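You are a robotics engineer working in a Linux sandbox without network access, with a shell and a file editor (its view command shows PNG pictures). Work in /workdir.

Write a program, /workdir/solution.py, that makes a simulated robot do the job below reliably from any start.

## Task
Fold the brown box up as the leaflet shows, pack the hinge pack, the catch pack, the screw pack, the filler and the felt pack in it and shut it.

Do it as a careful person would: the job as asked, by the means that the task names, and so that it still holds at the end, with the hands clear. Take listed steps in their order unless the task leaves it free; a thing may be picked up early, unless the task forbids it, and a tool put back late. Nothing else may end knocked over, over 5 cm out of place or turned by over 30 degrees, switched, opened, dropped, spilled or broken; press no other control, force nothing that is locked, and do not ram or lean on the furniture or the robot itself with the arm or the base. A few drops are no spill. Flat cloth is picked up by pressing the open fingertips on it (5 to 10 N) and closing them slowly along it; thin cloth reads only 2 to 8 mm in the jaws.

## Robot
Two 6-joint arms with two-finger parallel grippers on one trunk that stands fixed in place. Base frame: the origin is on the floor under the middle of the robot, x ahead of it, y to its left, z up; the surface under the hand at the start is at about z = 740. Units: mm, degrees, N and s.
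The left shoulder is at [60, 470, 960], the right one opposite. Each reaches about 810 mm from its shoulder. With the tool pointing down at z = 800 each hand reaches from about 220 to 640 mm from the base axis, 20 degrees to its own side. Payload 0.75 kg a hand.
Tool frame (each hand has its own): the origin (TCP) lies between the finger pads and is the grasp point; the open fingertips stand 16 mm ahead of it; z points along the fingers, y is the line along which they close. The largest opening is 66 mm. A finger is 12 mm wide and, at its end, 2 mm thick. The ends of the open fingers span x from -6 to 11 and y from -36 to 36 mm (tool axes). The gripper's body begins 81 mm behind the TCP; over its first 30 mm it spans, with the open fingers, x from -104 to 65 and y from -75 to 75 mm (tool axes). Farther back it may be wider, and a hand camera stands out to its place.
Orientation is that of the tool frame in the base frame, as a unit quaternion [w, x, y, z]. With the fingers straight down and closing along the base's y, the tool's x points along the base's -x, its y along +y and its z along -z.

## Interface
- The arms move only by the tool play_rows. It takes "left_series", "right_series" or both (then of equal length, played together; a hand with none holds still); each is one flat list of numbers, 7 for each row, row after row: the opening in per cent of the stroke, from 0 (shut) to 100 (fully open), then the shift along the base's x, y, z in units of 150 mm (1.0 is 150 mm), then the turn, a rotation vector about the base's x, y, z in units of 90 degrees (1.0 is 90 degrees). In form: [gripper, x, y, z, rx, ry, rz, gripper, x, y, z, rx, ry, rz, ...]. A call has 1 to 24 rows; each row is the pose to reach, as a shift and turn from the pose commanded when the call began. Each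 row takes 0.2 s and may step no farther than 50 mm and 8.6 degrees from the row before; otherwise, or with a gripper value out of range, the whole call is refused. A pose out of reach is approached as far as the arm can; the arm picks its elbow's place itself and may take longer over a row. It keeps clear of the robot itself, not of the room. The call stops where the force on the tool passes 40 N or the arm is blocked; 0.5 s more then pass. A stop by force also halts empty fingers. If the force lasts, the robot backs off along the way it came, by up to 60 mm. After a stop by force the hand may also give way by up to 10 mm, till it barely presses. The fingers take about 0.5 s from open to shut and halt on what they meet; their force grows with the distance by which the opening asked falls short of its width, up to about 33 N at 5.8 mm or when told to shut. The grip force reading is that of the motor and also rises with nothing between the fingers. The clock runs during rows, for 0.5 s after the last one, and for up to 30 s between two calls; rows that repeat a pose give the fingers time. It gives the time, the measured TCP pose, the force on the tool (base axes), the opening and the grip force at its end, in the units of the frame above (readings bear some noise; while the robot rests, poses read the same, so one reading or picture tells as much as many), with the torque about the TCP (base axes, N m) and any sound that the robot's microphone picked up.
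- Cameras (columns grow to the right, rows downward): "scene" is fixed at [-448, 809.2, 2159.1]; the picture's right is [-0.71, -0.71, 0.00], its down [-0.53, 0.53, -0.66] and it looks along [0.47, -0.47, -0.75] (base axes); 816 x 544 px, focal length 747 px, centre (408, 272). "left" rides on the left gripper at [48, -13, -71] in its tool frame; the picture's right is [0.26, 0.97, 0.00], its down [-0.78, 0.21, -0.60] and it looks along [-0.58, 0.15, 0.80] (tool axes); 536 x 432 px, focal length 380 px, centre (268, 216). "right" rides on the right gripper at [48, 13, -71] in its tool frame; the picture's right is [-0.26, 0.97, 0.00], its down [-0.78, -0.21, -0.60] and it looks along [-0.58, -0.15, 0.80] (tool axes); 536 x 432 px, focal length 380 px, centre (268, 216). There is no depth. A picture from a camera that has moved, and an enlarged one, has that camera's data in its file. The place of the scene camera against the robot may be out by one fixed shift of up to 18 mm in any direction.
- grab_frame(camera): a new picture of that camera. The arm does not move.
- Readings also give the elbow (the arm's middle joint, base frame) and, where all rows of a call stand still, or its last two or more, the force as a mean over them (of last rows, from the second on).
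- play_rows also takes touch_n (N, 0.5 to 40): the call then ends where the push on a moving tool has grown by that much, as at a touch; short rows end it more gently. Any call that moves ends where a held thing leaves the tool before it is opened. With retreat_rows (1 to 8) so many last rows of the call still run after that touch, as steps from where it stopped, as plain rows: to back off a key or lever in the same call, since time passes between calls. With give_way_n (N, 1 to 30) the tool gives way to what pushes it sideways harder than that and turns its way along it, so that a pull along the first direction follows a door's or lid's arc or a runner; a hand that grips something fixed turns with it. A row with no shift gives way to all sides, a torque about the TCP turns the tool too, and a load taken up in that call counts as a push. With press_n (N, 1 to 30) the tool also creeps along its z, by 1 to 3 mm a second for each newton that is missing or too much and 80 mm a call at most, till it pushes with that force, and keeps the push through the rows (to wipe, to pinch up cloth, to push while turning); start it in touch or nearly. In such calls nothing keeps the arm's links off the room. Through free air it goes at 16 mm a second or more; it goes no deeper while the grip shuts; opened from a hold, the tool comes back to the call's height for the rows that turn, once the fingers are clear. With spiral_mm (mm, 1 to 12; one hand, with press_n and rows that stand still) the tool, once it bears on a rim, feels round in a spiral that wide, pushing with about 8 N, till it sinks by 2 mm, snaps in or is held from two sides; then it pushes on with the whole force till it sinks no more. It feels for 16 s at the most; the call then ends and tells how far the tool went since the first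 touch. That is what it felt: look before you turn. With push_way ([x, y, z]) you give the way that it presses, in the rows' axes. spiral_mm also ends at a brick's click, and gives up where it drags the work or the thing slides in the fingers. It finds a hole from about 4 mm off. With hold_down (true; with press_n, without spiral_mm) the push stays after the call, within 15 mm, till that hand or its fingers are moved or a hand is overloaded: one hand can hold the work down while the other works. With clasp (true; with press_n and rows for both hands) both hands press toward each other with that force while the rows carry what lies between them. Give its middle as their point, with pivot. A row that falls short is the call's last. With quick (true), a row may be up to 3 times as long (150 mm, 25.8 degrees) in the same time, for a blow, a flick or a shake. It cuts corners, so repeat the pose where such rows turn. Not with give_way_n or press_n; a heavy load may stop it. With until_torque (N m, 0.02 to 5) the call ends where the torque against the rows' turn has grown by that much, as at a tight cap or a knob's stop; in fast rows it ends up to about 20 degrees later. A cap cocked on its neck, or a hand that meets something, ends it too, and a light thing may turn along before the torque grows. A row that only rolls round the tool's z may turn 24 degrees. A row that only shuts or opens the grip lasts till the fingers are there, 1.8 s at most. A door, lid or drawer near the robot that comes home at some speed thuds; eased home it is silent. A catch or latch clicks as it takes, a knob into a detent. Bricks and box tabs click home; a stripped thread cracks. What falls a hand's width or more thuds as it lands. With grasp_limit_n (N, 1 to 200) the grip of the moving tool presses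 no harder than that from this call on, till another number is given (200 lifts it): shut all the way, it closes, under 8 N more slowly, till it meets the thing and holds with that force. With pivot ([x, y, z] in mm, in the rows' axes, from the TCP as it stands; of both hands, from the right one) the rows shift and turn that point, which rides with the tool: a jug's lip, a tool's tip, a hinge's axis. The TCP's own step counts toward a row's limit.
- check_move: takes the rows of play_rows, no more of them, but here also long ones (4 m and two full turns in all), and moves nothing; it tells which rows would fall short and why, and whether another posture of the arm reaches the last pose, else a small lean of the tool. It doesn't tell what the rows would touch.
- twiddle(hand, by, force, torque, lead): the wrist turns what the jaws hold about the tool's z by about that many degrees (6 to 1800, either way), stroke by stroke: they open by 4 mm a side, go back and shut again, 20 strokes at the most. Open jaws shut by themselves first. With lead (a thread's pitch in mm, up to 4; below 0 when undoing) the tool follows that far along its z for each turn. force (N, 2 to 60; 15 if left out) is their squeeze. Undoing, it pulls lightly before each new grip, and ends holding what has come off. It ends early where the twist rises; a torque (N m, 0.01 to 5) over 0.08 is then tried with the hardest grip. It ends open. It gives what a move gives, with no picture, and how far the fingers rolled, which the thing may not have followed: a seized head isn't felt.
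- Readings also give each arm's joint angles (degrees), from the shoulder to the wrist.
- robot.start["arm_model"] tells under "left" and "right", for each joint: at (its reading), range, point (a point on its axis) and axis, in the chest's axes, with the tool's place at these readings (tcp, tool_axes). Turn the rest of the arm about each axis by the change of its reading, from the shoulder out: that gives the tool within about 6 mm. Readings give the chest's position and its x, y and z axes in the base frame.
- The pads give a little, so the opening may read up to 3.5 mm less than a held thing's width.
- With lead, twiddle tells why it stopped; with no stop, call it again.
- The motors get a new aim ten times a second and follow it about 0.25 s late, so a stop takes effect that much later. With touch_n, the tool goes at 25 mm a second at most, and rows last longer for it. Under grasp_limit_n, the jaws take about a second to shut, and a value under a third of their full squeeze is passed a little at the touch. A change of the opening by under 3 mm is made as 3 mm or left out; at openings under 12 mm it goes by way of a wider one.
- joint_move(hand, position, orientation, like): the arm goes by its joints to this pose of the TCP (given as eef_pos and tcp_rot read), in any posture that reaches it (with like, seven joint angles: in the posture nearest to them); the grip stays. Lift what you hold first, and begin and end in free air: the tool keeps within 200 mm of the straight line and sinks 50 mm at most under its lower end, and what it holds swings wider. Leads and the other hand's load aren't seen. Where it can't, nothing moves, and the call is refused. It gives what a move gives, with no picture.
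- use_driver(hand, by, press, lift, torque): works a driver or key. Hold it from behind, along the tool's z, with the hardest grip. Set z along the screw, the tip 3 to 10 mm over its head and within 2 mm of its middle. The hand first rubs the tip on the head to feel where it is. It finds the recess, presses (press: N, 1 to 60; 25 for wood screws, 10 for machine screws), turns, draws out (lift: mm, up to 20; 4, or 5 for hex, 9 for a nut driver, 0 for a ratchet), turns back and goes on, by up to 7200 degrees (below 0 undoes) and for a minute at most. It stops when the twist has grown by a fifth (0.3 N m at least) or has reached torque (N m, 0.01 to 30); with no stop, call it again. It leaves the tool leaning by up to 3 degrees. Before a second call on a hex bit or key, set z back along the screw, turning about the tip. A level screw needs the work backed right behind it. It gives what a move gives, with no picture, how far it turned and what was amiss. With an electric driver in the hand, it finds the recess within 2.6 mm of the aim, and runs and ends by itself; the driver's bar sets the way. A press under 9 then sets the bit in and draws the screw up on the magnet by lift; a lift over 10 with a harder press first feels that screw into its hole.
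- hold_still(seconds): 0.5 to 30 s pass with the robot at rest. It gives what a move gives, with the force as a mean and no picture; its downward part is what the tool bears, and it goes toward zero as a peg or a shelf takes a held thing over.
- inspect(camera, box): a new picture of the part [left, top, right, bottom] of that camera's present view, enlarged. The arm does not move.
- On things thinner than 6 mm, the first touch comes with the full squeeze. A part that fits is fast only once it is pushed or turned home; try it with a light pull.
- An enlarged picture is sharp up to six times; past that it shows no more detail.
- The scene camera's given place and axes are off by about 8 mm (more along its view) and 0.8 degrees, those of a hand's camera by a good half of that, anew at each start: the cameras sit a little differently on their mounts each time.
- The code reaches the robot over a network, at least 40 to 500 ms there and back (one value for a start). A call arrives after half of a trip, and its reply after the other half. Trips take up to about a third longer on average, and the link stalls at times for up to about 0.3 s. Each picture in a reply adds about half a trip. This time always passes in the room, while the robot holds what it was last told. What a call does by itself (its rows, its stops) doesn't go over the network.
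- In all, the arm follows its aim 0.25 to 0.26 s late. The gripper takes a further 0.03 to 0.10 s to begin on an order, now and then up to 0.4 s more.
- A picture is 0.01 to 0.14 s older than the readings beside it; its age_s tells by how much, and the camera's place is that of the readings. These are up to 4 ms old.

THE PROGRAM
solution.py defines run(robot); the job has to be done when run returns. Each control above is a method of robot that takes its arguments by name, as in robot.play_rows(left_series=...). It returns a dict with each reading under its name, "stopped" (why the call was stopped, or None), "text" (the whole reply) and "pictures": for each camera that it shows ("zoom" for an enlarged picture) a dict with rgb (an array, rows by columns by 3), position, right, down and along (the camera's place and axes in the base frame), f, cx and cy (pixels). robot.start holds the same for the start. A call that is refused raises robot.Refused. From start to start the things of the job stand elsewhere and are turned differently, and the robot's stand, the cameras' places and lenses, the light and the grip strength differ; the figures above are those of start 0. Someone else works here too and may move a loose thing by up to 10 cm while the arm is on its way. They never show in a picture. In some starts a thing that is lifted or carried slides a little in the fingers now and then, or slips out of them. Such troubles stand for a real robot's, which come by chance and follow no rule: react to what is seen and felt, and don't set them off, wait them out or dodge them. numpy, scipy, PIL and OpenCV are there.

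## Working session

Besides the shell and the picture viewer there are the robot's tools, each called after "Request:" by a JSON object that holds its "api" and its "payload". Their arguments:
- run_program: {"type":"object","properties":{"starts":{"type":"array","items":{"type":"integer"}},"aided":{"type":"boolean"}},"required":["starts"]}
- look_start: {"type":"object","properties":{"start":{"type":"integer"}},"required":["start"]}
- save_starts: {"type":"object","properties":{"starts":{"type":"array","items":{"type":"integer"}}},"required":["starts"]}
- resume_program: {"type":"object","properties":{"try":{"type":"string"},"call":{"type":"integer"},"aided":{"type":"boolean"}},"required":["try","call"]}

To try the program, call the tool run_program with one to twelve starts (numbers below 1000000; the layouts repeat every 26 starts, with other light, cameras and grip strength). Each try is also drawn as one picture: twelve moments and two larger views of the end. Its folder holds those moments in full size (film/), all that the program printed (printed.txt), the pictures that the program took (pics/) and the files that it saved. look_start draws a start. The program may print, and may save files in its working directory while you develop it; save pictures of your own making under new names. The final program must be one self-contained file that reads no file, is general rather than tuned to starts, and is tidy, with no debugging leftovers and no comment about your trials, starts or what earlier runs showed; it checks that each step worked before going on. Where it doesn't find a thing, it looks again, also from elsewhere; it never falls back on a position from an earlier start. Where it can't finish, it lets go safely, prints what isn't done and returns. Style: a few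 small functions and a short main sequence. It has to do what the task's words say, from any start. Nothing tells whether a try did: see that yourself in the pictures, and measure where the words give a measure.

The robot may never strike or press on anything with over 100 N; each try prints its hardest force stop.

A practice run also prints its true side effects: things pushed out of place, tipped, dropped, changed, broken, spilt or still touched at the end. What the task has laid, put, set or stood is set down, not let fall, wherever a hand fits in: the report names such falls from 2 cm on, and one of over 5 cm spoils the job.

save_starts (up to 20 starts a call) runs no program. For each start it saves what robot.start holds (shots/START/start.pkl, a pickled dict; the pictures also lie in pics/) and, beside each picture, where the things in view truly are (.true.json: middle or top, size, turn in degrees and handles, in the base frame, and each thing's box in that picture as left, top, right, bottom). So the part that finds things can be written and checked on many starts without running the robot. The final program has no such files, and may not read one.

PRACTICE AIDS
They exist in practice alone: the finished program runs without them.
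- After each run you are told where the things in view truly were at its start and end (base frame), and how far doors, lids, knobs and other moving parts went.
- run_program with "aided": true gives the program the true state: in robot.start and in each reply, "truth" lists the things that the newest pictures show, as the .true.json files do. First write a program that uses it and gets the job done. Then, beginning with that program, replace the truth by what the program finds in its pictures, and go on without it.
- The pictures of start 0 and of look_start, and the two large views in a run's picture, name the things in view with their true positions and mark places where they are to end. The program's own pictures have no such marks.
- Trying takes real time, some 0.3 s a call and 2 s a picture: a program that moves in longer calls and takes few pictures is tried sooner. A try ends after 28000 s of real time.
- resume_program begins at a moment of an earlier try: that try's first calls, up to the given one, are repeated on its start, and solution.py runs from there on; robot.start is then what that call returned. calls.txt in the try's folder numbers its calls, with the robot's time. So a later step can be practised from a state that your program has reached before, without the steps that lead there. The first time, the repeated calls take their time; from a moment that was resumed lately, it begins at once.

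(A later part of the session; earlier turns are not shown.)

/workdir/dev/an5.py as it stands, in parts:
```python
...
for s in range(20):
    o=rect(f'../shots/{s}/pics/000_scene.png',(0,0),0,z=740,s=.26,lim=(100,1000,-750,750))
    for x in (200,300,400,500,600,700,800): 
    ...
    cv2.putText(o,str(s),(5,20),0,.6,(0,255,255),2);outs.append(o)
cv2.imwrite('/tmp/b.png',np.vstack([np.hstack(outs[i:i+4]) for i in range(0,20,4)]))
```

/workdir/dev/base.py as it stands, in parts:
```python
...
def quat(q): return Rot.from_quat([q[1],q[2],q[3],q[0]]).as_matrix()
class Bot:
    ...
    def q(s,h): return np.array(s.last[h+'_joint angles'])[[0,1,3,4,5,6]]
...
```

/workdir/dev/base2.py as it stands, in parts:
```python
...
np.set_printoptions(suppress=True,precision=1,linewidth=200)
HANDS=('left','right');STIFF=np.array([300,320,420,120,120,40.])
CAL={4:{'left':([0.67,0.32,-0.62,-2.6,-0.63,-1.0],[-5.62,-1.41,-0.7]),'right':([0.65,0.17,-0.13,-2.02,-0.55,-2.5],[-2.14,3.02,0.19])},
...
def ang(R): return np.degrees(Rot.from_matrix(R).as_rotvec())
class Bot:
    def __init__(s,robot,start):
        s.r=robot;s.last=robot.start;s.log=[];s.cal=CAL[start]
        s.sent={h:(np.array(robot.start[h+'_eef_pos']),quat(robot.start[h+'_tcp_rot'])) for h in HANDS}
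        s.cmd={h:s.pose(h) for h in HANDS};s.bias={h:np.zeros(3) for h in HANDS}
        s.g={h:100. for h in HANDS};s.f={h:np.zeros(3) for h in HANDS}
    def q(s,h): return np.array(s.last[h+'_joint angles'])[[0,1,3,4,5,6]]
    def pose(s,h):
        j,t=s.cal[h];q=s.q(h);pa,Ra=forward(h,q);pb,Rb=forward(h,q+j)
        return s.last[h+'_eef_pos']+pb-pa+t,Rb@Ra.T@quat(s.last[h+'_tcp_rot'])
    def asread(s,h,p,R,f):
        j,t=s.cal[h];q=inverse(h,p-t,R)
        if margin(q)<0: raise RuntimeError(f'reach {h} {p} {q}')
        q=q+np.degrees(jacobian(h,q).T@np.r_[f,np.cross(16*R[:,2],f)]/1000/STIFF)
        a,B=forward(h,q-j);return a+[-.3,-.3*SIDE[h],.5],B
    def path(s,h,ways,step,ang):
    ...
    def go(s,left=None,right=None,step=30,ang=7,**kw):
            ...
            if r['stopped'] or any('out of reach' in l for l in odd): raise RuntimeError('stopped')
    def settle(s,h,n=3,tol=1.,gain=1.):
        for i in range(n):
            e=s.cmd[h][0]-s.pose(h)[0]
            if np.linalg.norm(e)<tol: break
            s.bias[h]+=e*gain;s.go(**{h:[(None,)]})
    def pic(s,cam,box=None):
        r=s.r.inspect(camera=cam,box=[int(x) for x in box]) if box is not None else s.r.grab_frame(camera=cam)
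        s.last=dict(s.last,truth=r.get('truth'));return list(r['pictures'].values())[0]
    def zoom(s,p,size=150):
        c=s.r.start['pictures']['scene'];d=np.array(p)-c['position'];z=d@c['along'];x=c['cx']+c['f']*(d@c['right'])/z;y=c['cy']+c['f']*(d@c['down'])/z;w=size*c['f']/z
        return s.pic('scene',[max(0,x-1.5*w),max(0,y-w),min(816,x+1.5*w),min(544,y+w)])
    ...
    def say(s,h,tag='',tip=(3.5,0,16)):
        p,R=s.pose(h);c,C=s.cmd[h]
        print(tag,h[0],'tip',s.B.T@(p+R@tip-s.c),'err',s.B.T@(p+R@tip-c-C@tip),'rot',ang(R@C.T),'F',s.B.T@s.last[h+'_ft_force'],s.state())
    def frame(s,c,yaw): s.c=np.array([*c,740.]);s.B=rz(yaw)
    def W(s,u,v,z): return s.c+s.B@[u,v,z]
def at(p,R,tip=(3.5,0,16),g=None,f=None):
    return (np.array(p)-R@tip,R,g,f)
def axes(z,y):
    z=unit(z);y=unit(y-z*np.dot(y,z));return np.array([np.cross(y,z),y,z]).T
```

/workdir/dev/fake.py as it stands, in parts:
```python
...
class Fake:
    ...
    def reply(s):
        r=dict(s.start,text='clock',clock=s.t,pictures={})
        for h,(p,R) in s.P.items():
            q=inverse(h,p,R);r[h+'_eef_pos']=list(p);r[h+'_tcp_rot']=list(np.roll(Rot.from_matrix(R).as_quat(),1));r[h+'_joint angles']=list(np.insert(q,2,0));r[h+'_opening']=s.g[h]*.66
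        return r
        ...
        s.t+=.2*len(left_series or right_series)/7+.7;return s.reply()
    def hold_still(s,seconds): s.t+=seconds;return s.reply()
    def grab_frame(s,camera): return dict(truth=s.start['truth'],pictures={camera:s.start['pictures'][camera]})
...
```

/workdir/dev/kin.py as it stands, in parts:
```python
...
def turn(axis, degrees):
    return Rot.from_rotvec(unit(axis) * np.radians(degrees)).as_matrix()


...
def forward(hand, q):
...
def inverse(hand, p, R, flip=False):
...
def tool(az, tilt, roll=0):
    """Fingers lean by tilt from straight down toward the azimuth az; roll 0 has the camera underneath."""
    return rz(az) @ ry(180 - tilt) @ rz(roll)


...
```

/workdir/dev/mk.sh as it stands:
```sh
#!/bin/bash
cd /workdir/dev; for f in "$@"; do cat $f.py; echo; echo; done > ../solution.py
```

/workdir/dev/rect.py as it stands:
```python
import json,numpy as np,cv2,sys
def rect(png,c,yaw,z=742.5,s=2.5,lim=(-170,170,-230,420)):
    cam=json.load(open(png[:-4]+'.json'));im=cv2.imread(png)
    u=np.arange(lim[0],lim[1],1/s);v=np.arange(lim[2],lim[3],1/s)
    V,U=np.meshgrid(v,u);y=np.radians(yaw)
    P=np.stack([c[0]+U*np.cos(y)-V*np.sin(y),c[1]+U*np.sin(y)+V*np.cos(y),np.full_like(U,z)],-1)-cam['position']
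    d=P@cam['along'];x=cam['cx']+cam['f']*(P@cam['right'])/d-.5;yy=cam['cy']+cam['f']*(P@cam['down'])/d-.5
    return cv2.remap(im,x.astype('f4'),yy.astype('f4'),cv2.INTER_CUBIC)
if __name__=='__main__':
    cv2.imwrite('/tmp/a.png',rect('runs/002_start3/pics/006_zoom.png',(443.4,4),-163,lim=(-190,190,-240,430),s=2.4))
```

```bash
cd /workdir; python3 -c "
import pickle,numpy as np
np.set_printoptions(suppress=True,precision=1,linewidth=200,formatter={'float':lambda x:'%4.1f'%x})
A=pickle.load(open('runs/007_start1/log.pkl','rb'));B=pickle.load(open('runs/007_start4/log.pkl','rb'))
for (tl,d,x),(_,_,y) in zip(A,B):
    s=np.array([1,1,-1 if tl==40 else 1,1,1,1])
    print(tl,'%4.1f'%d,x['left'][0]-d*s,x['left'][1],x['right'][0]-d*s,y['left'][0]-d*s)
"
```

```text
20  0.5 [-1.2 -1.5 -0.2  3.1  1.6 -3.8] [ 0.8  2.1 10.2] [-0.8 -0.9 -0.1  1.9  0.7 -2.3] [-1.1 -0.0 -0.6  2.4  1.9 -2.8]
20  1.0 [-0.9 -1.3 -0.2  2.4  1.5 -2.9] [ 0.2  1.3  9.1] [-0.9 -0.7 -0.1  2.2  0.9 -2.7] [-1.1 -0.5 -0.7  2.5  1.7 -3.1]
20  1.5 [-0.9 -1.4 -0.3  2.0  1.5 -2.7] [ 1.1  1.5  9.5] [-0.9 -0.8 -0.2  1.9  0.7 -2.3] [-1.1 -1.0 -0.5  2.3  1.6 -3.2]
20  2.0 [-1.1 -1.3 -0.2  2.5  1.8 -3.2] [ 0.2  2.4  8.6] [-1.0 -0.9  0.0  2.2  0.9 -2.8] [-1.1 -1.4 -0.3  2.3  1.6 -2.9]
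20  2.5 [-1.1 -1.3 -0.4  1.9  1.6 -2.5] [ 2.1  1.1  9.6] [-0.9 -1.0  0.1  2.1  0.5 -2.7] [-1.2 -1.5 -0.1  2.5  1.2 -3.1]
20  3.0 [-0.9 -1.5 -0.2  1.8  1.4 -2.6] [ 1.1  0.9 10.0] [-1.0 -1.0  0.0  1.8  0.6 -2.3] [-1.1 -1.4 -0.3  2.0  1.6 -3.0]
20  2.5 [-0.8 -1.0  0.3  2.8  2.0 -3.0] [-5.5  3.9  4.5] [-0.4 -0.4  0.5  1.5  1.1 -1.7] [-0.7 -0.8  0.2  2.3  2.1 -2.6]
20  2.0 [-0.7 -0.5  0.4  2.3  2.0 -2.5] [-6.6  5.1  0.9] [-0.4  0.1  0.7  1.9  1.2 -2.0] [-0.7 -0.3  0.2  2.5  2.3 -2.6]
20  1.5 [-0.7 -0.0  0.5  2.7  2.0 -2.7] [-7.6  6.2 -2.8] [-0.3  0.6  0.7  2.1  1.1 -1.8] [-0.6  0.2  0.1  2.2  2.3 -2.7]
20  1.0 [-0.7  0.5  0.3  2.8  2.1 -3.1] [-8.1  5.8 -5.7] [-0.2  1.0  0.6  2.0  1.3 -1.8] [-0.7  0.5  0.1  2.6  2.3 -2.7]
20  0.5 [-0.6  0.7  0.4  2.6  2.2 -2.6] [-9.1  6.7 -8.0] [-0.3  0.8  0.8  1.9  1.1 -1.7] [-0.7  0.6  0.1  2.9  2.3 -3.2]
20  0.0 [-0.6  0.8  0.3  2.7  2.1 -2.9] [-8.5  6.3 -8.2] [-0.4  1.0  0.5  2.1  1.4 -2.4] [-0.7  0.7  0.0  3.1  2.2 -3.2]
20 -0.5 [-0.6  0.8  0.1  2.5  2.2 -2.6] [-7.6  5.5 -7.7] [-0.4  1.0  0.8  2.5  1.1 -2.5] [-0.7  0.6 -0.1  3.0  2.3 -3.2]
20 -1.0 [-0.6  0.8  0.2  2.6  2.2 -2.7] [-8.3  5.8 -8.8] [-0.4  1.0  0.6  2.3  1.2 -2.3] [-0.6  0.8  0.1  3.1  2.1 -3.1]
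20 -1.5 [-0.6  0.8  0.3  2.8  2.1 -2.8] [-8.0  5.7 -9.0] [-0.3  1.0  0.7  2.3  1.1 -2.1] [-0.7  0.8 -0.1  3.6  2.3 -4.1]
20 -2.0 [-0.8  0.9  0.1  3.5  2.4 -4.1] [-7.7  6.0 -9.4] [-0.6  1.1  0.4  2.8  1.5 -3.2] [-0.6  0.8 -0.2  3.2  2.5 -3.4]
20 -2.5 [-0.9  1.0  0.0  3.7  2.4 -4.3] [-7.0  5.4 -9.6] [-0.5  1.1  0.3  3.1  1.7 -3.2] [-0.5  0.8 -0.2  3.1  2.4 -3.1]
20 -3.0 [-0.9  1.0  0.1  4.3  2.4 -4.5] [-7.7  5.2 -10.3] [-0.4  1.2  0.3  2.6  1.7 -3.0] [-0.6  0.8 -0.3  3.3  2.6 -3.6]
20 -2.5 [-1.0  0.4 -0.4  3.2  1.8 -3.6] [-1.9  3.9 -2.7] [-0.8  0.6 -0.2  2.7  1.1 -2.9] [-1.1  0.2 -0.8  3.6  2.0 -3.9]
20 -2.0 [-1.0 -0.1 -0.5  2.8  1.8 -3.7] [-0.1  3.3  2.0] [-0.9  0.1 -0.2  2.5  0.8 -2.9] [-1.1 -0.3 -0.7  3.2  1.6 -3.8]
20 -1.5 [-1.1 -0.6 -0.4  3.5  1.7 -3.9] [-0.4  2.5  5.1] [-0.9 -0.4 -0.4  2.7  1.1 -3.4] [-1.2 -0.8 -0.6  3.6  1.8 -4.1]
20 -1.0 [-0.9 -1.1 -0.5  2.9  1.6 -3.5] [ 0.4  1.3  9.0] [-0.9 -0.7 -0.2  2.5  0.8 -3.0] [-1.0 -1.1 -0.7  2.9  1.8 -3.6]
20 -0.5 [-1.1 -1.3 -0.2  3.0  1.5 -3.7] [ 0.4  2.1  9.0] [-0.8 -0.7 -0.3  2.4  0.7 -3.0] [-1.0 -1.2 -0.6  2.5  1.6 -3.2]
20  0.0 [-1.0 -1.3 -0.4  2.3  1.7 -2.7] [ 1.2  2.1  9.6] [-0.8 -0.8 -0.2  2.0  0.7 -2.6] [-1.0 -1.2 -0.5  2.7  1.6 -3.6]
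20  0.0 [-1.0 -1.3 -0.4  2.3  1.7 -2.7] [ 0.7  2.3  9.2] [-0.8 -0.7 -0.2  2.0  0.7 -2.6] [-1.0 -1.2 -0.4  2.8  1.6 -3.6]
20  0.0 [-1.0 -1.3 -0.3  2.3  1.7 -2.7] [ 0.5  2.4  9.0] [-0.8 -0.7 -0.1  2.0  0.7 -2.6] [-1.0 -1.2 -0.4  2.8  1.6 -3.6]
40  0.5 [-0.9 -1.2  0.7  1.5  2.2 -2.4] [-3.4  5.9  4.2] [-0.6 -0.6  0.9  2.3  1.0 -2.5] [-0.8 -0.8  0.2  1.0  2.2 -1.4]
40  1.0 [-0.9 -1.2  0.9  2.3  1.8 -2.9] [-3.3  6.0  4.7] [-0.7 -0.7  1.2  3.7  0.7 -4.1] [-0.8 -0.8  0.2  0.8  2.1 -1.1]
40  1.5 [-0.9 -1.1  0.8  1.5  1.9 -1.9] [-3.0  5.8  4.5] [-0.5 -0.6  0.7  1.7  1.1 -2.3] [-0.7 -0.9  0.3 -0.1  1.9 -0.3]
40  2.0 [-0.8 -1.0  0.6  0.3  1.9 -0.5] [-2.5  5.4  4.2] [-0.6 -0.5  1.0  3.3  0.7 -3.7] [-0.8 -0.8  0.3  0.7  1.9 -1.3]
40  2.5 [-0.8 -1.1  0.8  1.6  1.7 -2.1] [-3.1  5.3  4.1] [-0.8 -0.3  0.5  1.7  1.5 -2.2] [-0.7 -0.9  0.4 -0.1  1.7 -0.4]
40  3.0 [-0.7 -1.1  0.8  0.4  1.6 -0.8] [-2.9  5.8  4.1] [-0.6 -0.5  0.8  2.3  1.0 -2.6] [-0.9 -0.8  0.5  2.3  1.9 -2.7]
40  2.5 [-0.6 -0.5  0.2  2.5  2.2 -3.0] [-3.8  1.2  2.9] [-0.3  0.0  0.3  2.7  1.4 -2.6] [-0.5 -0.2 -0.1  2.1  2.4 -2.4]
40  2.0 [-0.5  0.0 -0.1  2.4  2.2 -2.6] [-3.9  0.8 -0.7] [-0.4  0.5 -0.2  2.8  1.8 -2.8] [-0.5  0.3 -0.2  1.5  2.2 -1.6]
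40  1.5 [-0.6  0.5 -0.0  1.8  2.1 -2.0] [-3.9  2.4 -5.8] [-0.4  1.0 -0.0  3.5  1.6 -3.9] [-0.6  0.8 -0.5  2.2  2.6 -2.5]
40  1.0 [-0.5  1.0 -0.2  1.0  2.5 -1.5] [-6.0  1.8 -10.1] [-0.3  1.5 -0.1  3.3  1.5 -3.5] [-0.4  1.3 -0.6  1.0  2.4 -1.2]
40  0.5 [-0.5  1.3 -0.1  2.4  2.3 -2.8] [-6.1  2.3 -13.3] [-0.2  1.6 -0.1  2.4  1.3 -2.5] [-0.5  1.3 -0.4  1.6  2.4 -1.9]
40  0.0 [-0.7  1.4 -0.4  1.5  2.6 -1.9] [-4.9  3.5 -13.4] [-0.3  1.6 -0.2  2.2  1.7 -2.5] [-0.5  1.3 -0.5  1.6  2.4 -1.9]
40 -0.5 [-0.6  1.4 -0.4  1.5  2.8 -1.8] [-5.8  2.1 -13.6] [-0.3  1.6 -0.0  4.2  1.5 -4.3] [-0.4  1.3 -0.4  1.9  2.4 -2.1]
40 -1.0 [-0.6  1.3 -0.3  1.5  2.7 -2.0] [-6.4  2.2 -13.1] [-0.3  1.6 -0.2  3.1  1.6 -3.0] [-0.5  1.2 -0.4  2.6  2.5 -2.7]
40 -1.5 [-0.5  1.4 -0.4  1.6  2.5 -2.2] [-5.3  1.9 -13.0] [-0.4  1.5 -0.3  1.8  1.7 -2.0] [-0.4  1.2 -0.5  0.6  2.5 -0.9]
40 -2.0 [-0.5  1.4 -0.5  1.3  2.6 -1.7] [-5.2  1.6 -12.8] [-0.4  1.5 -0.4  2.1  2.0 -2.3] [-0.5  1.2 -0.5  2.7  2.6 -3.1]
40 -2.5 [-0.4  1.3 -0.4 -0.2  2.7 -0.1] [-5.8  1.9 -12.5] [-0.4  1.5 -0.0  4.8  1.5 -5.0] [-0.3  1.3 -0.7  0.7  2.4 -0.8]
40 -3.0 [-0.5  1.4 -0.4  2.9  2.5 -3.5] [-5.4  1.1 -13.0] [-0.2  1.6 -0.4  1.8  1.8 -1.8] [-0.4  1.2 -0.6  1.3  2.7 -1.7]
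40 -2.5 [-0.8  0.7  0.3  1.4  2.0 -2.1] [-4.5  5.8 -10.1] [-0.7  1.0  0.2  3.4  1.2 -3.7] [-0.7  0.7 -0.1  1.9  2.1 -2.4]
40 -2.0 [-0.8  0.2  0.4  1.6  2.1 -2.2] [-4.6  5.8 -6.5] [-0.5  0.5  0.7  2.1  0.9 -2.6] [-0.9  0.2  0.3  1.9  2.0 -2.5]
40 -1.5 [-0.8 -0.4  0.7  1.6  1.7 -2.3] [-4.2  6.0 -2.6] [-0.7  0.0  0.9  3.6  0.9 -4.0] [-0.8 -0.3  0.4  2.1  1.7 -2.7]
40 -1.0 [-0.9 -0.9  0.4  2.5  2.4 -3.0] [-3.6  4.7  2.8] [-0.7 -0.5  0.7  2.8  1.1 -3.0] [-0.8 -0.8  0.1  1.2  2.1 -1.6]
40 -0.5 [-0.7 -1.0  0.6  1.2  1.9 -1.7] [-3.5  4.8  3.7] [-0.7 -0.6  0.8  3.6  1.1 -4.1] [-0.9 -0.8  0.1  1.0  2.2 -1.7]
40  0.0 [-0.9 -0.9  0.5  2.0  2.2 -2.6] [-2.9  4.9  3.4] [-0.7 -0.6  1.0  4.1  0.8 -4.5] [-0.8 -0.8  0.2  0.4  2.0 -0.8]
40  0.0 [-0.9 -0.9  0.5  2.6  2.2 -2.9] [-2.9  4.4  3.7] [-0.6 -0.6  1.0  4.1  0.9 -4.5] [-0.8 -0.8  0.2  0.2  2.0 -0.6]
40  0.0 [-0.9 -0.9  0.5  2.6  2.2 -2.9] [-2.7  4.6  3.8] [-0.6 -0.5  0.9  4.1  0.9 -4.5] [-0.7 -0.8  0.1  0.2  2.0 -0.6]
```

```bash
cd /workdir/dev; cat > an7.py <<'E'
from kin import *
exec(open('base.py').read())
np.set_printoptions(suppress=True,precision=1,linewidth=200,formatter={'float':lambda x:'%4.1f'%x})
L=pickle.load(open('../runs/004_start1/log.pkl','rb'))
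for i,e in enumerate(L):
    if e['kind']=='pic' and e['cam']=='left':
        h=e['cam'];r=e['read'];p,R=e['cmd'][h];Rr=quat(r[h+'_tcp_rot']);q=np.array(r[h+'_joint angles'])[[0,1,3,4,5,6]]
        print(q.round(),'tool',np.degrees(Rot.from_matrix(R.T@Rr).as_rotvec()),'base',np.degrees(Rot.from_matrix(Rr@R.T).as_rotvec()),'fk-vs-read',np.degrees(Rot.from_matrix(forward(h,q)[1].T@Rr).as_rotvec()))
A=pickle.load(open('../runs/007_start1/log.pkl','rb'))
q0=inverse('left',np.array([340,200,860.]),tool(-50,20,20));print(q0)
for tl,d,x in A[:26:3]:
    print(np.degrees(Rot.from_matrix(forward('left',q0+d)[1].T@forward('left',q0+x['left'][0])[1]).as_rotvec()))
E
python3 an7.py
```

```text
[28.0 14.0 100.0 10.0 65.0 -56.0] tool [ 1.3 -0.2 -0.0] base [-0.5  1.2 -0.1] fk-vs-read [-0.1 -0.1 -0.0]
[14.0 14.0 103.0  6.0 48.0 -114.0] tool [ 3.1 -1.2 -0.1] base [ 0.7  3.2 -0.2] fk-vs-read [ 0.0  0.0 -0.0]
[41.0 37.0 61.0  1.0 84.0 -81.0] tool [ 1.8 -0.6  0.0] base [ 0.5  1.9 -0.0] fk-vs-read [-0.0 -0.1 -0.1]
[12.0 11.0 110.0 29.0 54.0 -165.0] tool [ 2.2 -2.3 -0.8] base [ 1.3  3.0 -0.4] fk-vs-read [-0.0 -0.2 -0.1]
[24.0 17.0 91.0  4.0 70.0 -105.0] tool [ 1.7 -0.9  0.1] base [ 0.3  1.9 -0.3] fk-vs-read [ 0.0 -0.1 -0.0]
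[42.0 33.0 64.0  2.0 84.0 -97.0] tool [ 1.8 -0.9 -0.1] base [ 0.8  1.9  0.0] fk-vs-read [-0.1  0.0 -0.1]
[30.0 24.0 96.0  2.0 72.0 -28.0] tool [ 2.2  1.5  0.5] base [ 0.0  2.7 -0.3] fk-vs-read [ 0.0  0.0  0.1]
[32.0 27.0 79.0  0.0 75.0 -60.0] tool [ 1.7 -0.4 -0.4] base [-0.3  1.7  0.4] fk-vs-read [-0.0 -0.1 -0.0]
[45.0 35.0 73.0 -4.0 78.0 -102.0] tool [ 1.7 -0.8 -0.1] base [ 1.0  1.5  0.3] fk-vs-read [ 0.1 -0.0 -0.1]
[62.0 33.0 78.0 -14.0 49.0 96.0] tool [ 0.1 -0.5  0.2] base [ 0.2 -0.5 -0.0] fk-vs-read [ 0.1  0.1 -0.0]
[54.0 27.0 87.0 -3.0 64.0 -5.0] tool [ 1.5  1.6  0.2] base [ 0.7  2.1 -0.2] fk-vs-read [-0.0  0.1 -0.1]
[31.0 -10.0 124.0  2.0 58.0 -17.0] tool [ 1.5  0.8  0.2] base [-0.4  1.7 -0.4] fk-vs-read [ 0.0 -0.2 -0.1]
[52.0 17.0 102.0 -1.0 57.0 77.0] tool [ 0.3 -0.6 -0.1] base [-0.1 -0.6  0.1] fk-vs-read [ 0.0 -0.0  0.0]
[43.0 17.0 105.0 18.0 41.0 25.0] tool [-0.3  0.7 -0.1] base [ 0.4  0.7 -0.1] fk-vs-read [ 0.0 -0.0 -0.1]
[44.0 27.0 88.0 -1.0 68.0 -87.0] tool [ 1.6 -0.8 -0.3] base [ 0.5  1.7  0.4] fk-vs-read [ 0.0  0.1 -0.0]
[ 1.0 -15.0 130.0  8.0 56.0 -123.0] tool [ 2.3 -1.2  0.2] base [ 0.1  2.6 -0.5] fk-vs-read [-0.1 -0.1 -0.0]
[47.0  6.0 123.0 -7.0 31.0 111.0] tool [ 0.4 -0.7 -0.0] base [ 0.3 -0.6  0.3] fk-vs-read [ 0.0 -0.0 -0.1]
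[55.0 30.0 81.0  7.0 53.0 34.0] tool [ 0.3 -0.0 -0.1] base [-0.3  0.1  0.0] fk-vs-read [ 0.1 -0.0  0.0]
[73.0 20.0 104.0 -40.0 35.0 161.0] tool [-0.6 -1.8  0.5] base [ 1.8 -0.4  0.6] fk-vs-read [-0.0 -0.2 -0.1]
[64.0 45.0 61.0 -18.0 62.0 126.0] tool [ 0.3 -0.8  0.4] base [ 0.6 -0.7 -0.1] fk-vs-read [-0.0 -0.1 -0.1]
[49.0  7.0 128.0 19.0 21.0 61.0] tool [-0.8 -0.1  0.0] base [ 0.8  0.3  0.0] fk-vs-read [-0.0  0.0  0.1]
[55.0 52.0 47.0  5.0 73.0 61.0] tool [ 0.3 -0.4 -0.2] base [-0.3 -0.4  0.3] fk-vs-read [-0.0 -0.1 -0.0]
[59.0 36.0 80.0 -11.0 57.0 83.0] tool [-1.5  0.2  0.7] base [ 1.5  0.7 -0.4] fk-vs-read [ 0.1 -0.0  0.1]
[46.0 -5.0 122.0 12.0 39.0 69.0] tool [-1.1 -0.2 -0.0] base [ 1.1  0.4  0.1] fk-vs-read [-0.1  0.0 -0.1]
[25.0 -15.0 128.0  9.0 56.0 -44.0] tool [ 1.9  0.5 -0.4] base [-0.4  1.9 -0.1] fk-vs-read [-0.0  0.0 -0.0]
[46.0 18.0 108.0  4.0 58.0 95.0] tool [ 0.5 -0.9 -0.1] base [ 0.3 -0.9  0.1] fk-vs-read [-0.1 -0.0 -0.1]
[42.7  7.5 124.7  5.3 28.0 -31.6]
[ 1.0 -0.9  0.1]
[ 1.1 -0.5  0.2]
[ 1.8  0.3 -0.1]
[ 2.4  1.8  0.0]
[ 2.4  2.0 -0.1]
[ 2.9  2.0  0.3]
[ 1.8  0.8 -0.1]
[ 0.9 -0.7  0.2]
[ 0.7 -0.6 -0.1]
```

```bash
cd /workdir/dev; python3 - <<'E'
s=open('base2.py').read()
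s=s.replace("""        a,B=forward(h,q-j);return""","""        if s.qn[h] is not None: s.dir[h]=np.clip(s.dir[h]+(q0-s.qn[h])/.15,-1,1)
        s.qn[h]=q0;q=q+DRAG*s.dir[h]+s.qb[h];s.qs[h]=q-j
        a,B=forward(h,q-j);return""")
s=s.replace("        q=q+np.degrees(jac","        q0=q;q=q+np.degrees(jac")
s=s.replace("STIFF=np","DRAG=np.array([.2,1.05,.35,.2,.3,.2]);STIFF=np")
s=s.replace("s.g={h:100. for h in HANDS};","s.qs={};s.qn={h:None for h in HANDS};s.dir={h:np.zeros(6) for h in HANDS};s.qb={h:np.zeros(6) for h in HANDS};s.g={h:100. for h in HANDS};")
s=s.replace("    def settle(","""    def jump(s,h,p,R):
        a,B=s.asread(h,p,R,np.zeros(3));s.last=s.r.joint_move(hand=h,position=[float(x) for x in a],orientation=[float(x) for x in np.roll(Rot.from_matrix(B).as_quat(),1)],like=[float(x) for x in np.insert(s.qs[h],2,0)])
        s.sent[h]=(a,B);s.cmd[h]=(p,R)
    def settle(""")
s=s.replace("'rot',ang(R@C.T),","'dq',s.q(h)+s.cal[h][0]-s.qn[h],")
open('base2.py','w').write(s)
f=open('fake.py').read()
f=f.replace("    def hold_still(","""    def joint_move(s,hand,position,orientation,like=None):
        s.P[hand]=(np.array(position),Rot.from_quat(np.roll(orientation,-1)).as_matrix());s.t+=3;return s.reply()
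    def hold_still(""")
open('fake.py','w').write(f)
E
cat > e2.py <<'E'
def run(robot):
    b=Bot(robot,1);b.frame((407,13),169.56);W=b.W;B=b.B
    Rh=tool(60,35)
    Rl=B@turn([0,1,0],25)@axes([0,np.sin(.45),-np.cos(.45)],np.array([-1.,0,0]))
    tip=(9.5,-33,16);ht=(10,0,16);V=-30
    b.jump('right',*at(W(40,85,120),Rh,ht)[:2]);b.say('right','jump',ht)
    b.jump('left',*at(W(175,V,120),Rl,tip)[:2]);b.say('left','jump',tip)
    b.go(right=[at(W(40,85,12),Rh,ht,g=0)],left=[at(W(175,V,12),Rl,tip)]);b.say('right','',ht);b.say('left','',tip)
    b.go(right=[at(W(40,85,3),Rh,ht,f=[0,0,-14])],step=15);b.say('right','',ht)
    b.go(left=[at(W(175,V,-14),Rl,tip),at(W(147,V,-14),Rl,tip)],step=15);b.say('left','under',tip)
    b.pic('left');b.pic('scene')
    arc=lambda a,r: at(W(101.5+r*np.cos(np.radians(a)),V,r*np.sin(np.radians(a))),Rl,tip,f=[0,0,0])
    for a in (-10,0,10,20,30,45,60,75,90):
        b.go(left=[arc(a,44)],step=8);b.say('left',a,tip)
        if a in(20,60,90): b.pic('left')
    for a in (100,115,130,145,160):
        r=42;b.go(left=[arc(a,r)],step=8);b.say('left',a,tip)
        if a in (100,130,160):
            b.zoom(W(0,0,0),200)
            b.go(left=[arc(x,r) for x in range(a,5,-15)],step=12);b.say('left','back',tip)
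            b.last=robot.hold_still(seconds=3);b.say('left','wait',tip)
            b.go(left=[arc(x,r) for x in range(25,a+1,15)],step=12) if a<160 else 0
    b.zoom(W(0,0,0),200)
    b.last=robot.hold_still(seconds=20);b.say('left','wait',tip)
E
./mk.sh kin base2 e2;python3 fake.py 1 2>&1| tail -2
```

```text
                    ^^^^^^^^^^^^^^^^^^^^^^^^^^^^^^^^^^^^^^^^
RuntimeError: reach left [289.3  63.6 756.7] [  60.1   32.2  120.1 -176.4    7.5  130.1]
```

```bash
cd /workdir/dev; sed -i 's/np.sin(.45),-np.cos(.45)/np.sin(.1),-np.cos(.1)/' e2.py; ./mk.sh kin base2 e2;python3 fake.py 1 2>&1| grep -E "JOINT|Error|ok"
```

```text
fake ok 65.4
```

Request:
{"api": "run_program", "payload": {"starts": [1], "aided": true}}

```text
start 1: the program crashed; ended at 6 s after 3 calls; force stops 0; side effects: fit box is still touched; picture: runs/008_start1/film.png
truly, at the start (base frame, mm): brown box middle [407.0, 13.0, 741.0], turned 170.0 degrees; hinge pack middle [354.0, 287.0, 750.0], turned 129.0 degrees; brown box inside top [407.0, 12.0, 743.0], turned 170.0 degrees; catch pack middle [364.0, -473.0, 750.0], turned -135.0 degrees; screw pack middle [477.0, 304.0, 750.0], turned -156.0 degrees; filler middle [455.0, -459.0, 750.0], turned 169.0 degrees; felt pack middle [325.0, -393.0, 749.0], turned 177.0 degrees; brown box lid middle [361.0, -234.0, 741.0], turned to 0.0 degrees (shut 90.0, open 0.0); brown box right side middle [281.0, 37.0, 741.0], turned to 0.0 degrees (shut 90.0, open 0.0); brown box right lid wing middle [245.0, -216.0, 741.0], turned to 0.0 degrees (shut 90.0, open 0.0); brown box right front ear middle [304.0, 162.0, 741.0], turned to -0.0 degrees (shut 90.0, open 0.0); brown box back wall middle [384.0, -113.0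, 741.0], turned to -0.0 degrees (shut 90.0, open 0.0); brown box lid flap middle [340.0, -350.0, 741.0], turned to 0.0 degrees (shut 90.0, open 0.0); brown box left lid wing middle [477.0, -259.0, 741.0], turned to 0.0 degrees (shut 90.0, open 0.0); brown box right back ear middle [258.0, -89.0, 741.0], turned to 0.0 degrees (shut 90.0, open 0.0); brown box front wall middle [430.0, 139.0, 741.0], turned to -0.0 degrees (shut 90.0, open 0.0)
truly, at the end (base frame, mm): brown box middle [407.0, 14.0, 741.0], turned 169.0 degrees; hinge pack middle [354.0, 287.0, 750.0], turned 129.0 degrees; brown box inside top [407.0, 12.0, 743.0], turned 169.0 degrees; catch pack middle [364.0, -473.0, 750.0], turned -135.0 degrees; screw pack middle [477.0, 304.0, 750.0], turned -156.0 degrees; filler middle [455.0, -459.0, 750.0], turned 169.0 degrees; felt pack middle [325.0, -393.0, 749.0], turned 177.0 degrees; brown box back wall middle [384.0, -112.0, 741.0], turned to 0.0 degrees (shut 90.0, open 0.0); brown box right side middle [281.0, 37.0, 742.0], turned to 0.0 degrees (shut 90.0, open 0.0); brown box right back ear middle [258.0, -88.0, 742.0], turned to 0.0 degrees (shut 90.0, open 0.0); brown box right front ear middle [305.0, 162.0, 742.0], turned to -0.0 degrees (shut 90.0, open 0.0); brown box lid middle [361.0, -233.0, 742.0], turned to -0.0 degrees (shut 90.0, open 0.0); brown box left back ear middle [510.0, -135.0, 742.0], turned to 0.0 degrees (shut 90.0, open 0.0); brown box right lid wing middle [245.0, -215.0, 742.0], turned to 0.0 degrees (shut 90.0, open 0.0); brown box front wall middle [431.0, 140.0, 742.0], turned to -0.0 degrees (shut 90.0, open 0.0); brown box left side middle [533.0, -10.0, 742.0], turned to 0.0 degrees (shut 90.0, open 0.0)
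truly, parts that move: brown box lid turns from 90 (shut) to 0 (open) degrees: 0 at the start, 0 to 0 on the way, -0 at the end; brown box right side turns from 90 (shut) to 0 (open) degrees: 0 at the start, 0 to 0 on the way, 0 at the end; brown box right lid wing turns from 90 (shut) to 0 (open) degrees: 0 at the start, 0 to 0 on the way, 0 at the end; brown box right front ear turns from 90 (shut) to 0 (open) degrees: -0 at the start, -0 to -0 on the way, -0 at the end; brown box back wall turns from 90 (shut) to 0 (open) degrees: -0 at the start, -0 to -0 on the way, 0 at the end; brown box lid flap turns from 90 (shut) to 0 (open) degrees: 0 at the start, 0 to 0 on the way, 0 at the end; brown box left lid wing turns from 90 (shut) to 0 (open) degrees: 0 at the start, 0 to 0 on the way, 0 at the end; brown box right back ear turns from 90 (shut) to 0 (open) degrees: 0 at the start, 0 to 0 on the way, 0 at the end
jump r tip [ 39.5  86.5 118.6] err [-0.5  1.5 -1.4] dq [-0.3  0.2 -0.2  0.2  0.7  0. ] F [-1. -2.  2.] [407.0, 13.0, 741.0] 170.0 t0 
jump l tip [177.  -35.1 103.5] err [  2.   -5.1 -16.5] dq [-0.1  2.4 -0.3  0.1  0.7  0.4] F [-1.8  4.  -1.7] [407.0, 13.0, 741.0] 170.0 t0 
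ODD 5.6 None ["left hand out of reach, approached as far as the arm can: row 4 (row 4: the arm would meet the robot's body; short by 28.0 mm and 0.0 degrees)"]
Traceback (most recent call last):
  File "solution.py", line 159, in run
    b.go(right=[at(W(40,85,12),Rh,ht,g=0)],left=[at(W(175,V,12),Rl,tip)]);b.say('right','',ht);b.say('left','',tip)
    ~~~~^^^^^^^^^^^^^^^^^^^^^^^^^^^^^^^^^^^^^^^^^^^^^^^^^^^^^^^^^^^^^^^^^
  File "solution.py", line 123, in go
    if r['stopped'] or any('out of reach' in l for l in odd): raise RuntimeError('stopped')
                                                              ^^^^^^^^^^^^^^^^^^^^^^^^^^^^^
RuntimeError: stopped
```

```bash
cd /workdir; d=$(ls -d runs/* | tail -1); head -18 $d/printed.txt; ls $d/pics/*png
```

```text
jump r tip [ 39.5  86.5 118.6] err [-0.5  1.5 -1.4] dq [-0.3  0.2 -0.2  0.2  0.7  0. ] F [-1. -2.  2.] [407.0, 13.0, 741.0] 170.0 t0 
jump l tip [177.  -35.1 103.5] err [  2.   -5.1 -16.5] dq [-0.1  2.4 -0.3  0.1  0.7  0.4] F [-1.8  4.  -1.7] [407.0, 13.0, 741.0] 170.0 t0 
ODD 5.6 None ["left hand out of reach, approached as far as the arm can: row 4 (row 4: the arm would meet the robot's body; short by 28.0 mm and 0.0 degrees)"]
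Traceback (most recent call last):
  File "solution.py", line 159, in run
    b.go(right=[at(W(40,85,12),Rh,ht,g=0)],left=[at(W(175,V,12),Rl,tip)]);b.say('right','',ht);b.say('left','',tip)
    ~~~~^^^^^^^^^^^^^^^^^^^^^^^^^^^^^^^^^^^^^^^^^^^^^^^^^^^^^^^^^^^^^^^^^
  File "solution.py", line 123, in go
    if r['stopped'] or any('out of reach' in l for l in odd): raise RuntimeError('stopped')
                                                              ^^^^^^^^^^^^^^^^^^^^^^^^^^^^^
RuntimeError: stopped
runs/008_start1/pics/000_left.png
runs/008_start1/pics/000_right.png
runs/008_start1/pics/000_scene.png
```

```bash
cd /workdir/dev; cat > an8.py <<'E'
from rect import *
outs=[]
for s in (0,1,3,4,5,9,13,14):
    c=json.load(open(f'../shots/{s}/pics/000_scene.json'));print(s,c['position'])
    o=rect(f'../shots/{s}/pics/000_scene.png',(0,0),0,z=790,s=.55,lim=(-50,350,-720,720));o=((o/255.)**.6*255).astype('u1')
    for x in range(0,301,50): 
        for y in range(-700,701,100): cv2.circle(o,(int((y+720)*.55),int((x+50)*.55)),1,(0,0,255) if x!=200 else (0,255,255),-1)
    cv2.putText(o,str(s),(5,20),0,.6,(0,255,255),2);outs.append(o)
cv2.imwrite('/tmp/b.png',np.vstack([np.hstack(outs[i:i+2]) for i in range(0,8,2)]))
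E
python3 an8.py
```

```text
0 [-448.0, 809.2, 2159.1]
1 [-344.1, 350.0, 1830.1]
3 [315.1, -1097.4, 1626.8]
4 [341.4, -582.0, 1673.2]
5 [-227.9, -875.9, 2172.9]
9 [-678.3, -686.3, 2025.7]
13 [286.0, 535.6, 1693.2]
14 [-125.6, -665.5, 1650.0]
```

View /tmp/b.png

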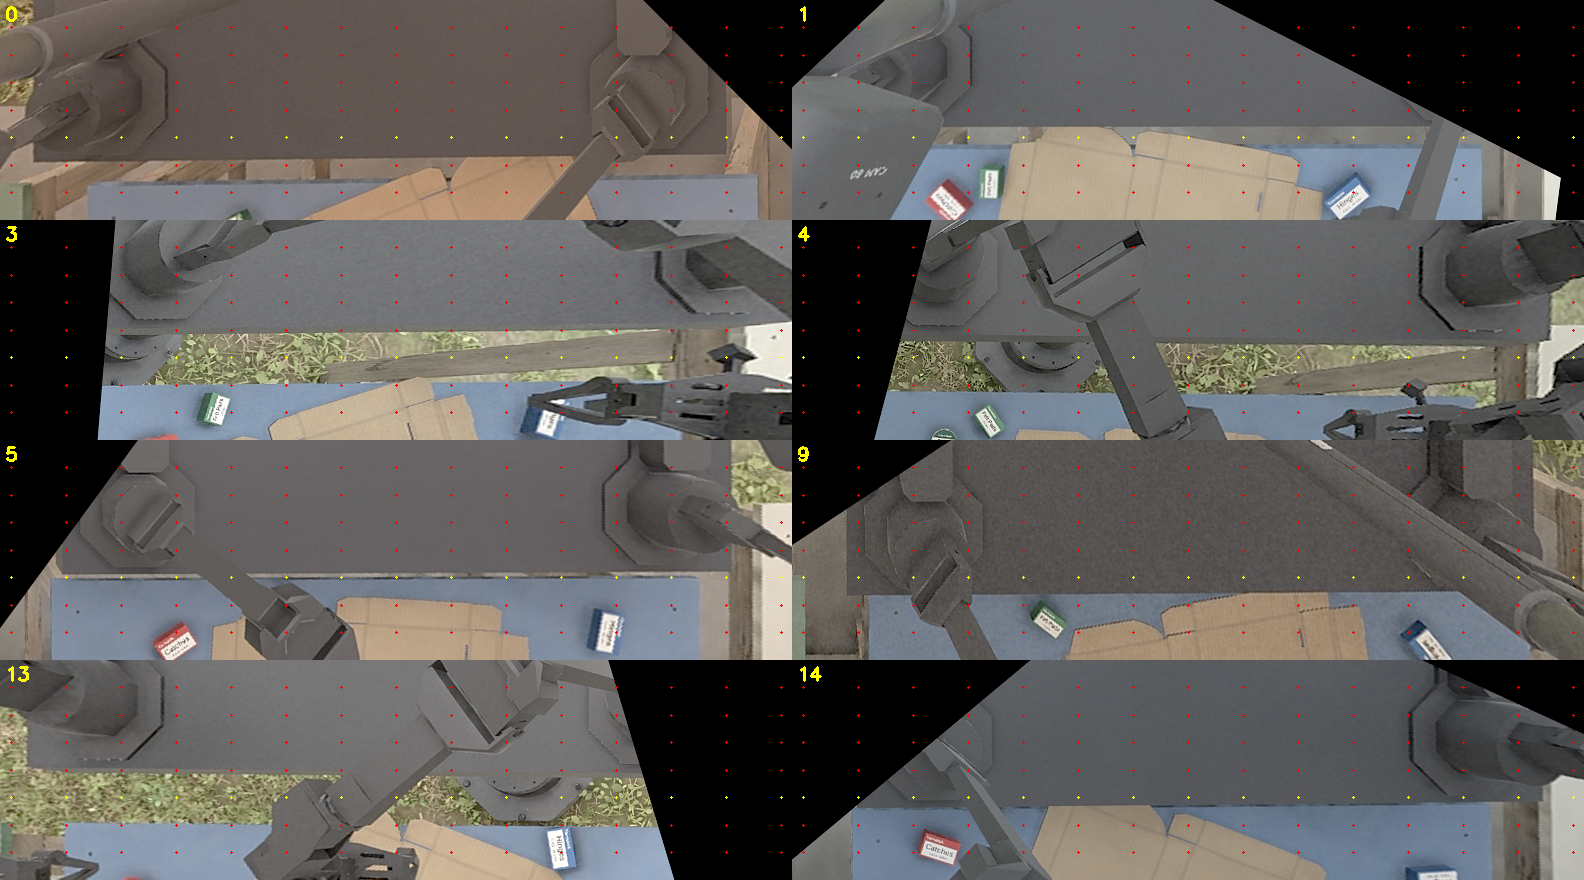

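```bash
cd /workdir/dev; sed -i 's/turn(\[0,1,0\],25)/turn([0,1,0],8)/; s/V=-30/V=-45/; s/W(175,V/W(168,V/g; s/W(147,V/W(148,V/; s/W(40,85,12)/W(40,85,20)/' e2.py; ./mk.sh kin base2 e2;python3 fake.py 1 2>&1| grep -E "JOINT|Error|ok"
```

```text
fake ok 65.4
```

Request:
{"api": "run_program", "payload": {"starts": [1], "aided": true}}

```text
start 1: the program crashed; ended at 9 s after 5 calls; force stops 1, the hardest at 49 N; side effects: fit box is still touched; fit box right side is still touched; picture: runs/009_start1/film.png
truly, at the start (base frame, mm): brown box middle [407.0, 13.0, 741.0], turned 170.0 degrees; hinge pack middle [354.0, 287.0, 750.0], turned 129.0 degrees; brown box inside top [407.0, 12.0, 743.0], turned 170.0 degrees; catch pack middle [364.0, -473.0, 750.0], turned -135.0 degrees; screw pack middle [477.0, 304.0, 750.0], turned -156.0 degrees; filler middle [455.0, -459.0, 750.0], turned 169.0 degrees; felt pack middle [325.0, -393.0, 749.0], turned 177.0 degrees; brown box lid middle [361.0, -234.0, 741.0], turned to 0.0 degrees (shut 90.0, open 0.0); brown box right side middle [281.0, 37.0, 741.0], turned to 0.0 degrees (shut 90.0, open 0.0); brown box right lid wing middle [245.0, -216.0, 741.0], turned to 0.0 degrees (shut 90.0, open 0.0); brown box right front ear middle [304.0, 162.0, 741.0], turned to -0.0 degrees (shut 90.0, open 0.0); brown box back wall middle [384.0, -113.0, 741.0], turned to -0.0 degrees (shut 90.0, open 0.0); brown box lid flap middle [340.0, -350.0, 741.0], turned to 0.0 degrees (shut 90.0, open 0.0); brown box left lid wing middle [477.0, -259.0, 741.0], turned to 0.0 degrees (shut 90.0, open 0.0); brown box right back ear middle [258.0, -89.0, 741.0], turned to 0.0 degrees (shut 90.0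, open 0.0); brown box front wall middle [430.0, 139.0, 741.0], turned to -0.0 degrees (shut 90.0, open 0.0)
truly, at the end (base frame, mm): brown box middle [414.0, 14.0, 741.0], turned 169.0 degrees; hinge pack middle [354.0, 287.0, 750.0], turned 129.0 degrees; brown box inside top [414.0, 12.0, 743.0], turned 169.0 degrees; catch pack middle [364.0, -473.0, 750.0], turned -135.0 degrees; screw pack middle [477.0, 304.0, 750.0], turned -156.0 degrees; filler middle [455.0, -459.0, 750.0], turned 169.0 degrees; felt pack middle [325.0, -393.0, 749.0], turned 177.0 degrees; brown box right side middle [288.0, 39.0, 741.0], turned to 0.0 degrees (shut 90.0, open 0.0); brown box back wall middle [389.0, -112.0, 741.0], turned to 0.1 degrees (shut 90.0, open 0.0); brown box right back ear middle [264.0, -87.0, 742.0], turned to 0.9 degrees (shut 90.0, open 0.0); brown box right front ear middle [313.0, 164.0, 742.0], turned to 0.2 degrees (shut 90.0, open 0.0); brown box lid middle [366.0, -233.0, 742.0], turned to -0.0 degrees (shut 90.0, open 0.0); brown box front wall middle [439.0, 140.0, 742.0], turned to 0.6 degrees (shut 90.0, open 0.0); brown box left back ear middle [515.0, -136.0, 742.0], turned to 0.1 degrees (shut 90.0, open 0.0); brown box right lid wing middle [249.0, -214.0, 741.0], turned to -0.0 degrees (shut 90.0, open 0.0); brown box wall top middle [444.0, 169.0, 742.0], turned to -0.0 degrees (shut 90.0, open 0.0)
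truly, parts that move: brown box lid turns from 90 (shut) to 0 (open) degrees: 0 at the start, -0.2 to 0 on the way, -0 at the end; brown box right side turns from 90 (shut) to 0 (open) degrees: 0 at the start, 0 to 0.2 on the way, 0 at the end; brown box right lid wing turns from 90 (shut) to 0 (open) degrees: 0 at the start, 0 to 0 on the way, -0 at the end; brown box right front ear turns from 90 (shut) to 0 (open) degrees: -0 at the start, -0 to 0.2 on the way, 0.2 at the end; brown box back wall turns from 90 (shut) to 0 (open) degrees: -0 at the start, -0 to 0.2 on the way, 0.1 at the end; brown box lid flap turns from 90 (shut) to 0 (open) degrees: 0 at the start, 0 to 0 on the way, 0 at the end; brown box left lid wing turns from 90 (shut) to 0 (open) degrees: 0 at the start, 0 to 0 on the way, 0 at the end; brown box right back ear turns from 90 (shut) to 0 (open) degrees: 0 at the start, 0 to 0.9 on the way, 0.9 at the end
jump r tip [ 39.5  86.5 118.6] err [-0.5  1.5 -1.4] dq [-0.3  0.2 -0.2  0.2  0.7  0. ] F [-1. -2.  2.] [407.0, 13.0, 741.0] 170.0 t0 
jump l tip [171.  -47.1 108.4] err [  3.   -2.1 -11.6] dq [ 0.2  1.8 -0.3 -0.   0.5  0. ] F [-1.4  3.1 -0.7] [407.0, 13.0, 741.0] 170.0 t0 
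 r tip [42.4 92.   8.9] err [  2.4   7.  -11.1] dq [-0.2  1.1  0.1 -5.2  0.4  4.4] F [-0.4  0.1  0.7] [407.0, 13.0, 741.0] 170.0 t0 
 l tip [173.2 -50.    3.7] err [ 5.2 -5.  -8.3] dq [ 0.1  1.   0.5 -0.1 -0.1 -0. ] F [0.4 1.4 0.5] [407.0, 13.0, 741.0] 170.0 t0 
 r tip [40.  88.9  2.7] err [-0.   3.9 -0.3] dq [-0.1 -0.2  0.5 -0.5 -0.3  0.3] F [ 4.6 12.6 25.9] [410.0, 17.0, 741.0] 169.0 t0 rs=0 bw=0 rbe=0 l=-0 fw=0 lbe=0
ODD 8.5 stopped in row 4 (left hand): the force on the tool passed its limit at 49 N (the readings are from after the stop); the commanded pose is now the measured one ['stops so far: 1, the hardest at 49 N', 'stopped in row 4 (left hand): the force on the tool passed its limit at 49 N (the readings are from after the stop); the commanded pose is now the measured one']
Traceback (most recent call last):
  File "solution.py", line 161, in run
    b.go(left=[at(W(168,V,-14),Rl,tip),at(W(148,V,-14),Rl,tip)],step=15);b.say('left','under',tip)
    ~~~~^^^^^^^^^^^^^^^^^^^^^^^^^^^^^^^^^^^^^^^^^^^^^^^^^^^^^^^^^^^^^^^^
  File "solution.py", line 123, in go
    if r['stopped'] or any('out of reach' in l for l in odd): raise RuntimeError('stopped')
                                                              ^^^^^^^^^^^^^^^^^^^^^^^^^^^^^
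RuntimeError: stopped
```

```bash
cd /workdir; d=$(ls -d runs/* | tail -1); head -18 $d/printed.txt; ls $d/pics/*png
```

```text
jump r tip [ 39.5  86.5 118.6] err [-0.5  1.5 -1.4] dq [-0.3  0.2 -0.2  0.2  0.7  0. ] F [-1. -2.  2.] [407.0, 13.0, 741.0] 170.0 t0 
jump l tip [171.  -47.1 108.4] err [  3.   -2.1 -11.6] dq [ 0.2  1.8 -0.3 -0.   0.5  0. ] F [-1.4  3.1 -0.7] [407.0, 13.0, 741.0] 170.0 t0 
 r tip [42.4 92.   8.9] err [  2.4   7.  -11.1] dq [-0.2  1.1  0.1 -5.2  0.4  4.4] F [-0.4  0.1  0.7] [407.0, 13.0, 741.0] 170.0 t0 
 l tip [173.2 -50.    3.7] err [ 5.2 -5.  -8.3] dq [ 0.1  1.   0.5 -0.1 -0.1 -0. ] F [0.4 1.4 0.5] [407.0, 13.0, 741.0] 170.0 t0 
 r tip [40.  88.9  2.7] err [-0.   3.9 -0.3] dq [-0.1 -0.2  0.5 -0.5 -0.3  0.3] F [ 4.6 12.6 25.9] [410.0, 17.0, 741.0] 169.0 t0 rs=0 bw=0 rbe=0 l=-0 fw=0 lbe=0
ODD 8.5 stopped in row 4 (left hand): the force on the tool passed its limit at 49 N (the readings are from after the stop); the commanded pose is now the measured one ['stops so far: 1, the hardest at 49 N', 'stopped in row 4 (left hand): the force on the tool passed its limit at 49 N (the readings are from after the stop); the commanded pose is now the measured one']
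Traceback (most recent call last):
  File "solution.py", line 161, in run
    b.go(left=[at(W(168,V,-14),Rl,tip),at(W(148,V,-14),Rl,tip)],step=15);b.say('left','under',tip)
    ~~~~^^^^^^^^^^^^^^^^^^^^^^^^^^^^^^^^^^^^^^^^^^^^^^^^^^^^^^^^^^^^^^^^
  File "solution.py", line 123, in go
    if r['stopped'] or any('out of reach' in l for l in odd): raise RuntimeError('stopped')
                                                              ^^^^^^^^^^^^^^^^^^^^^^^^^^^^^
RuntimeError: stopped
runs/009_start1/pics/000_left.png
runs/009_start1/pics/000_right.png
runs/009_start1/pics/000_scene.png
```

```bash
cd /workdir/dev; cat > e3.py <<'E'
def run(robot):
    b=Bot(robot);out=[];rng=np.random.default_rng(0)
    for (p,az,tl) in [((340,200,860),-50,5),((450,120,850),-50,40)]:
        P={'left':(np.array(p,float),tool(az,tl,20)),'right':(np.array(p,float)*[1,-1,1],tool(-az,tl,-20))}
        for h in HANDS:
            b.last=robot.joint_move(hand=h,position=list(P[h][0]),orientation=[float(x) for x in np.roll(Rot.from_matrix(P[h][1]).as_quat(),1)]);b.cmd[h]=P[h]
        def rec(tag): out.append((tag,{h:(inverse(h,*b.cmd[h]),b.q(h),b.pose(h)[0]-b.cmd[h][0],np.array(b.last[h+'_ft_force'])) for h in HANDS}))
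        rec('jump')
        for dz,step in [(60,30),(10,3),(-70,30),(-10,3),(40,8),(-40,8),(10,10),(10,10),(10,10),(-10,10),(-10,10),(-10,10),(0,1)]:
            b.go(**{h:[(b.cmd[h][0]+[0,0,dz],None)] for h in HANDS},step=step);rec(f'z{dz}/{step}')
        b.last=robot.hold_still(seconds=10);rec('wait')
        for i in range(14):
            d=rng.uniform(-40,40,3);r=Rot.from_rotvec(rng.uniform(-.15,.15,3)).as_matrix()
            b.go(**{h:[(P[h][0]+d,r@P[h][1])] for h in HANDS},step=[30,10][i%2]);rec('rnd')
    pickle.dump(out,open('log.pkl','wb'))
E
./mk.sh kin base e3;python3 fake.py 1 | tail -3; rm -f log.pkl
```

```text
 -140.63478682] [ 38.25123054  22.5563915  112.7822395   47.96040066   7.18835308
 -80.09870159]
fake ok 108.79999999999998
```

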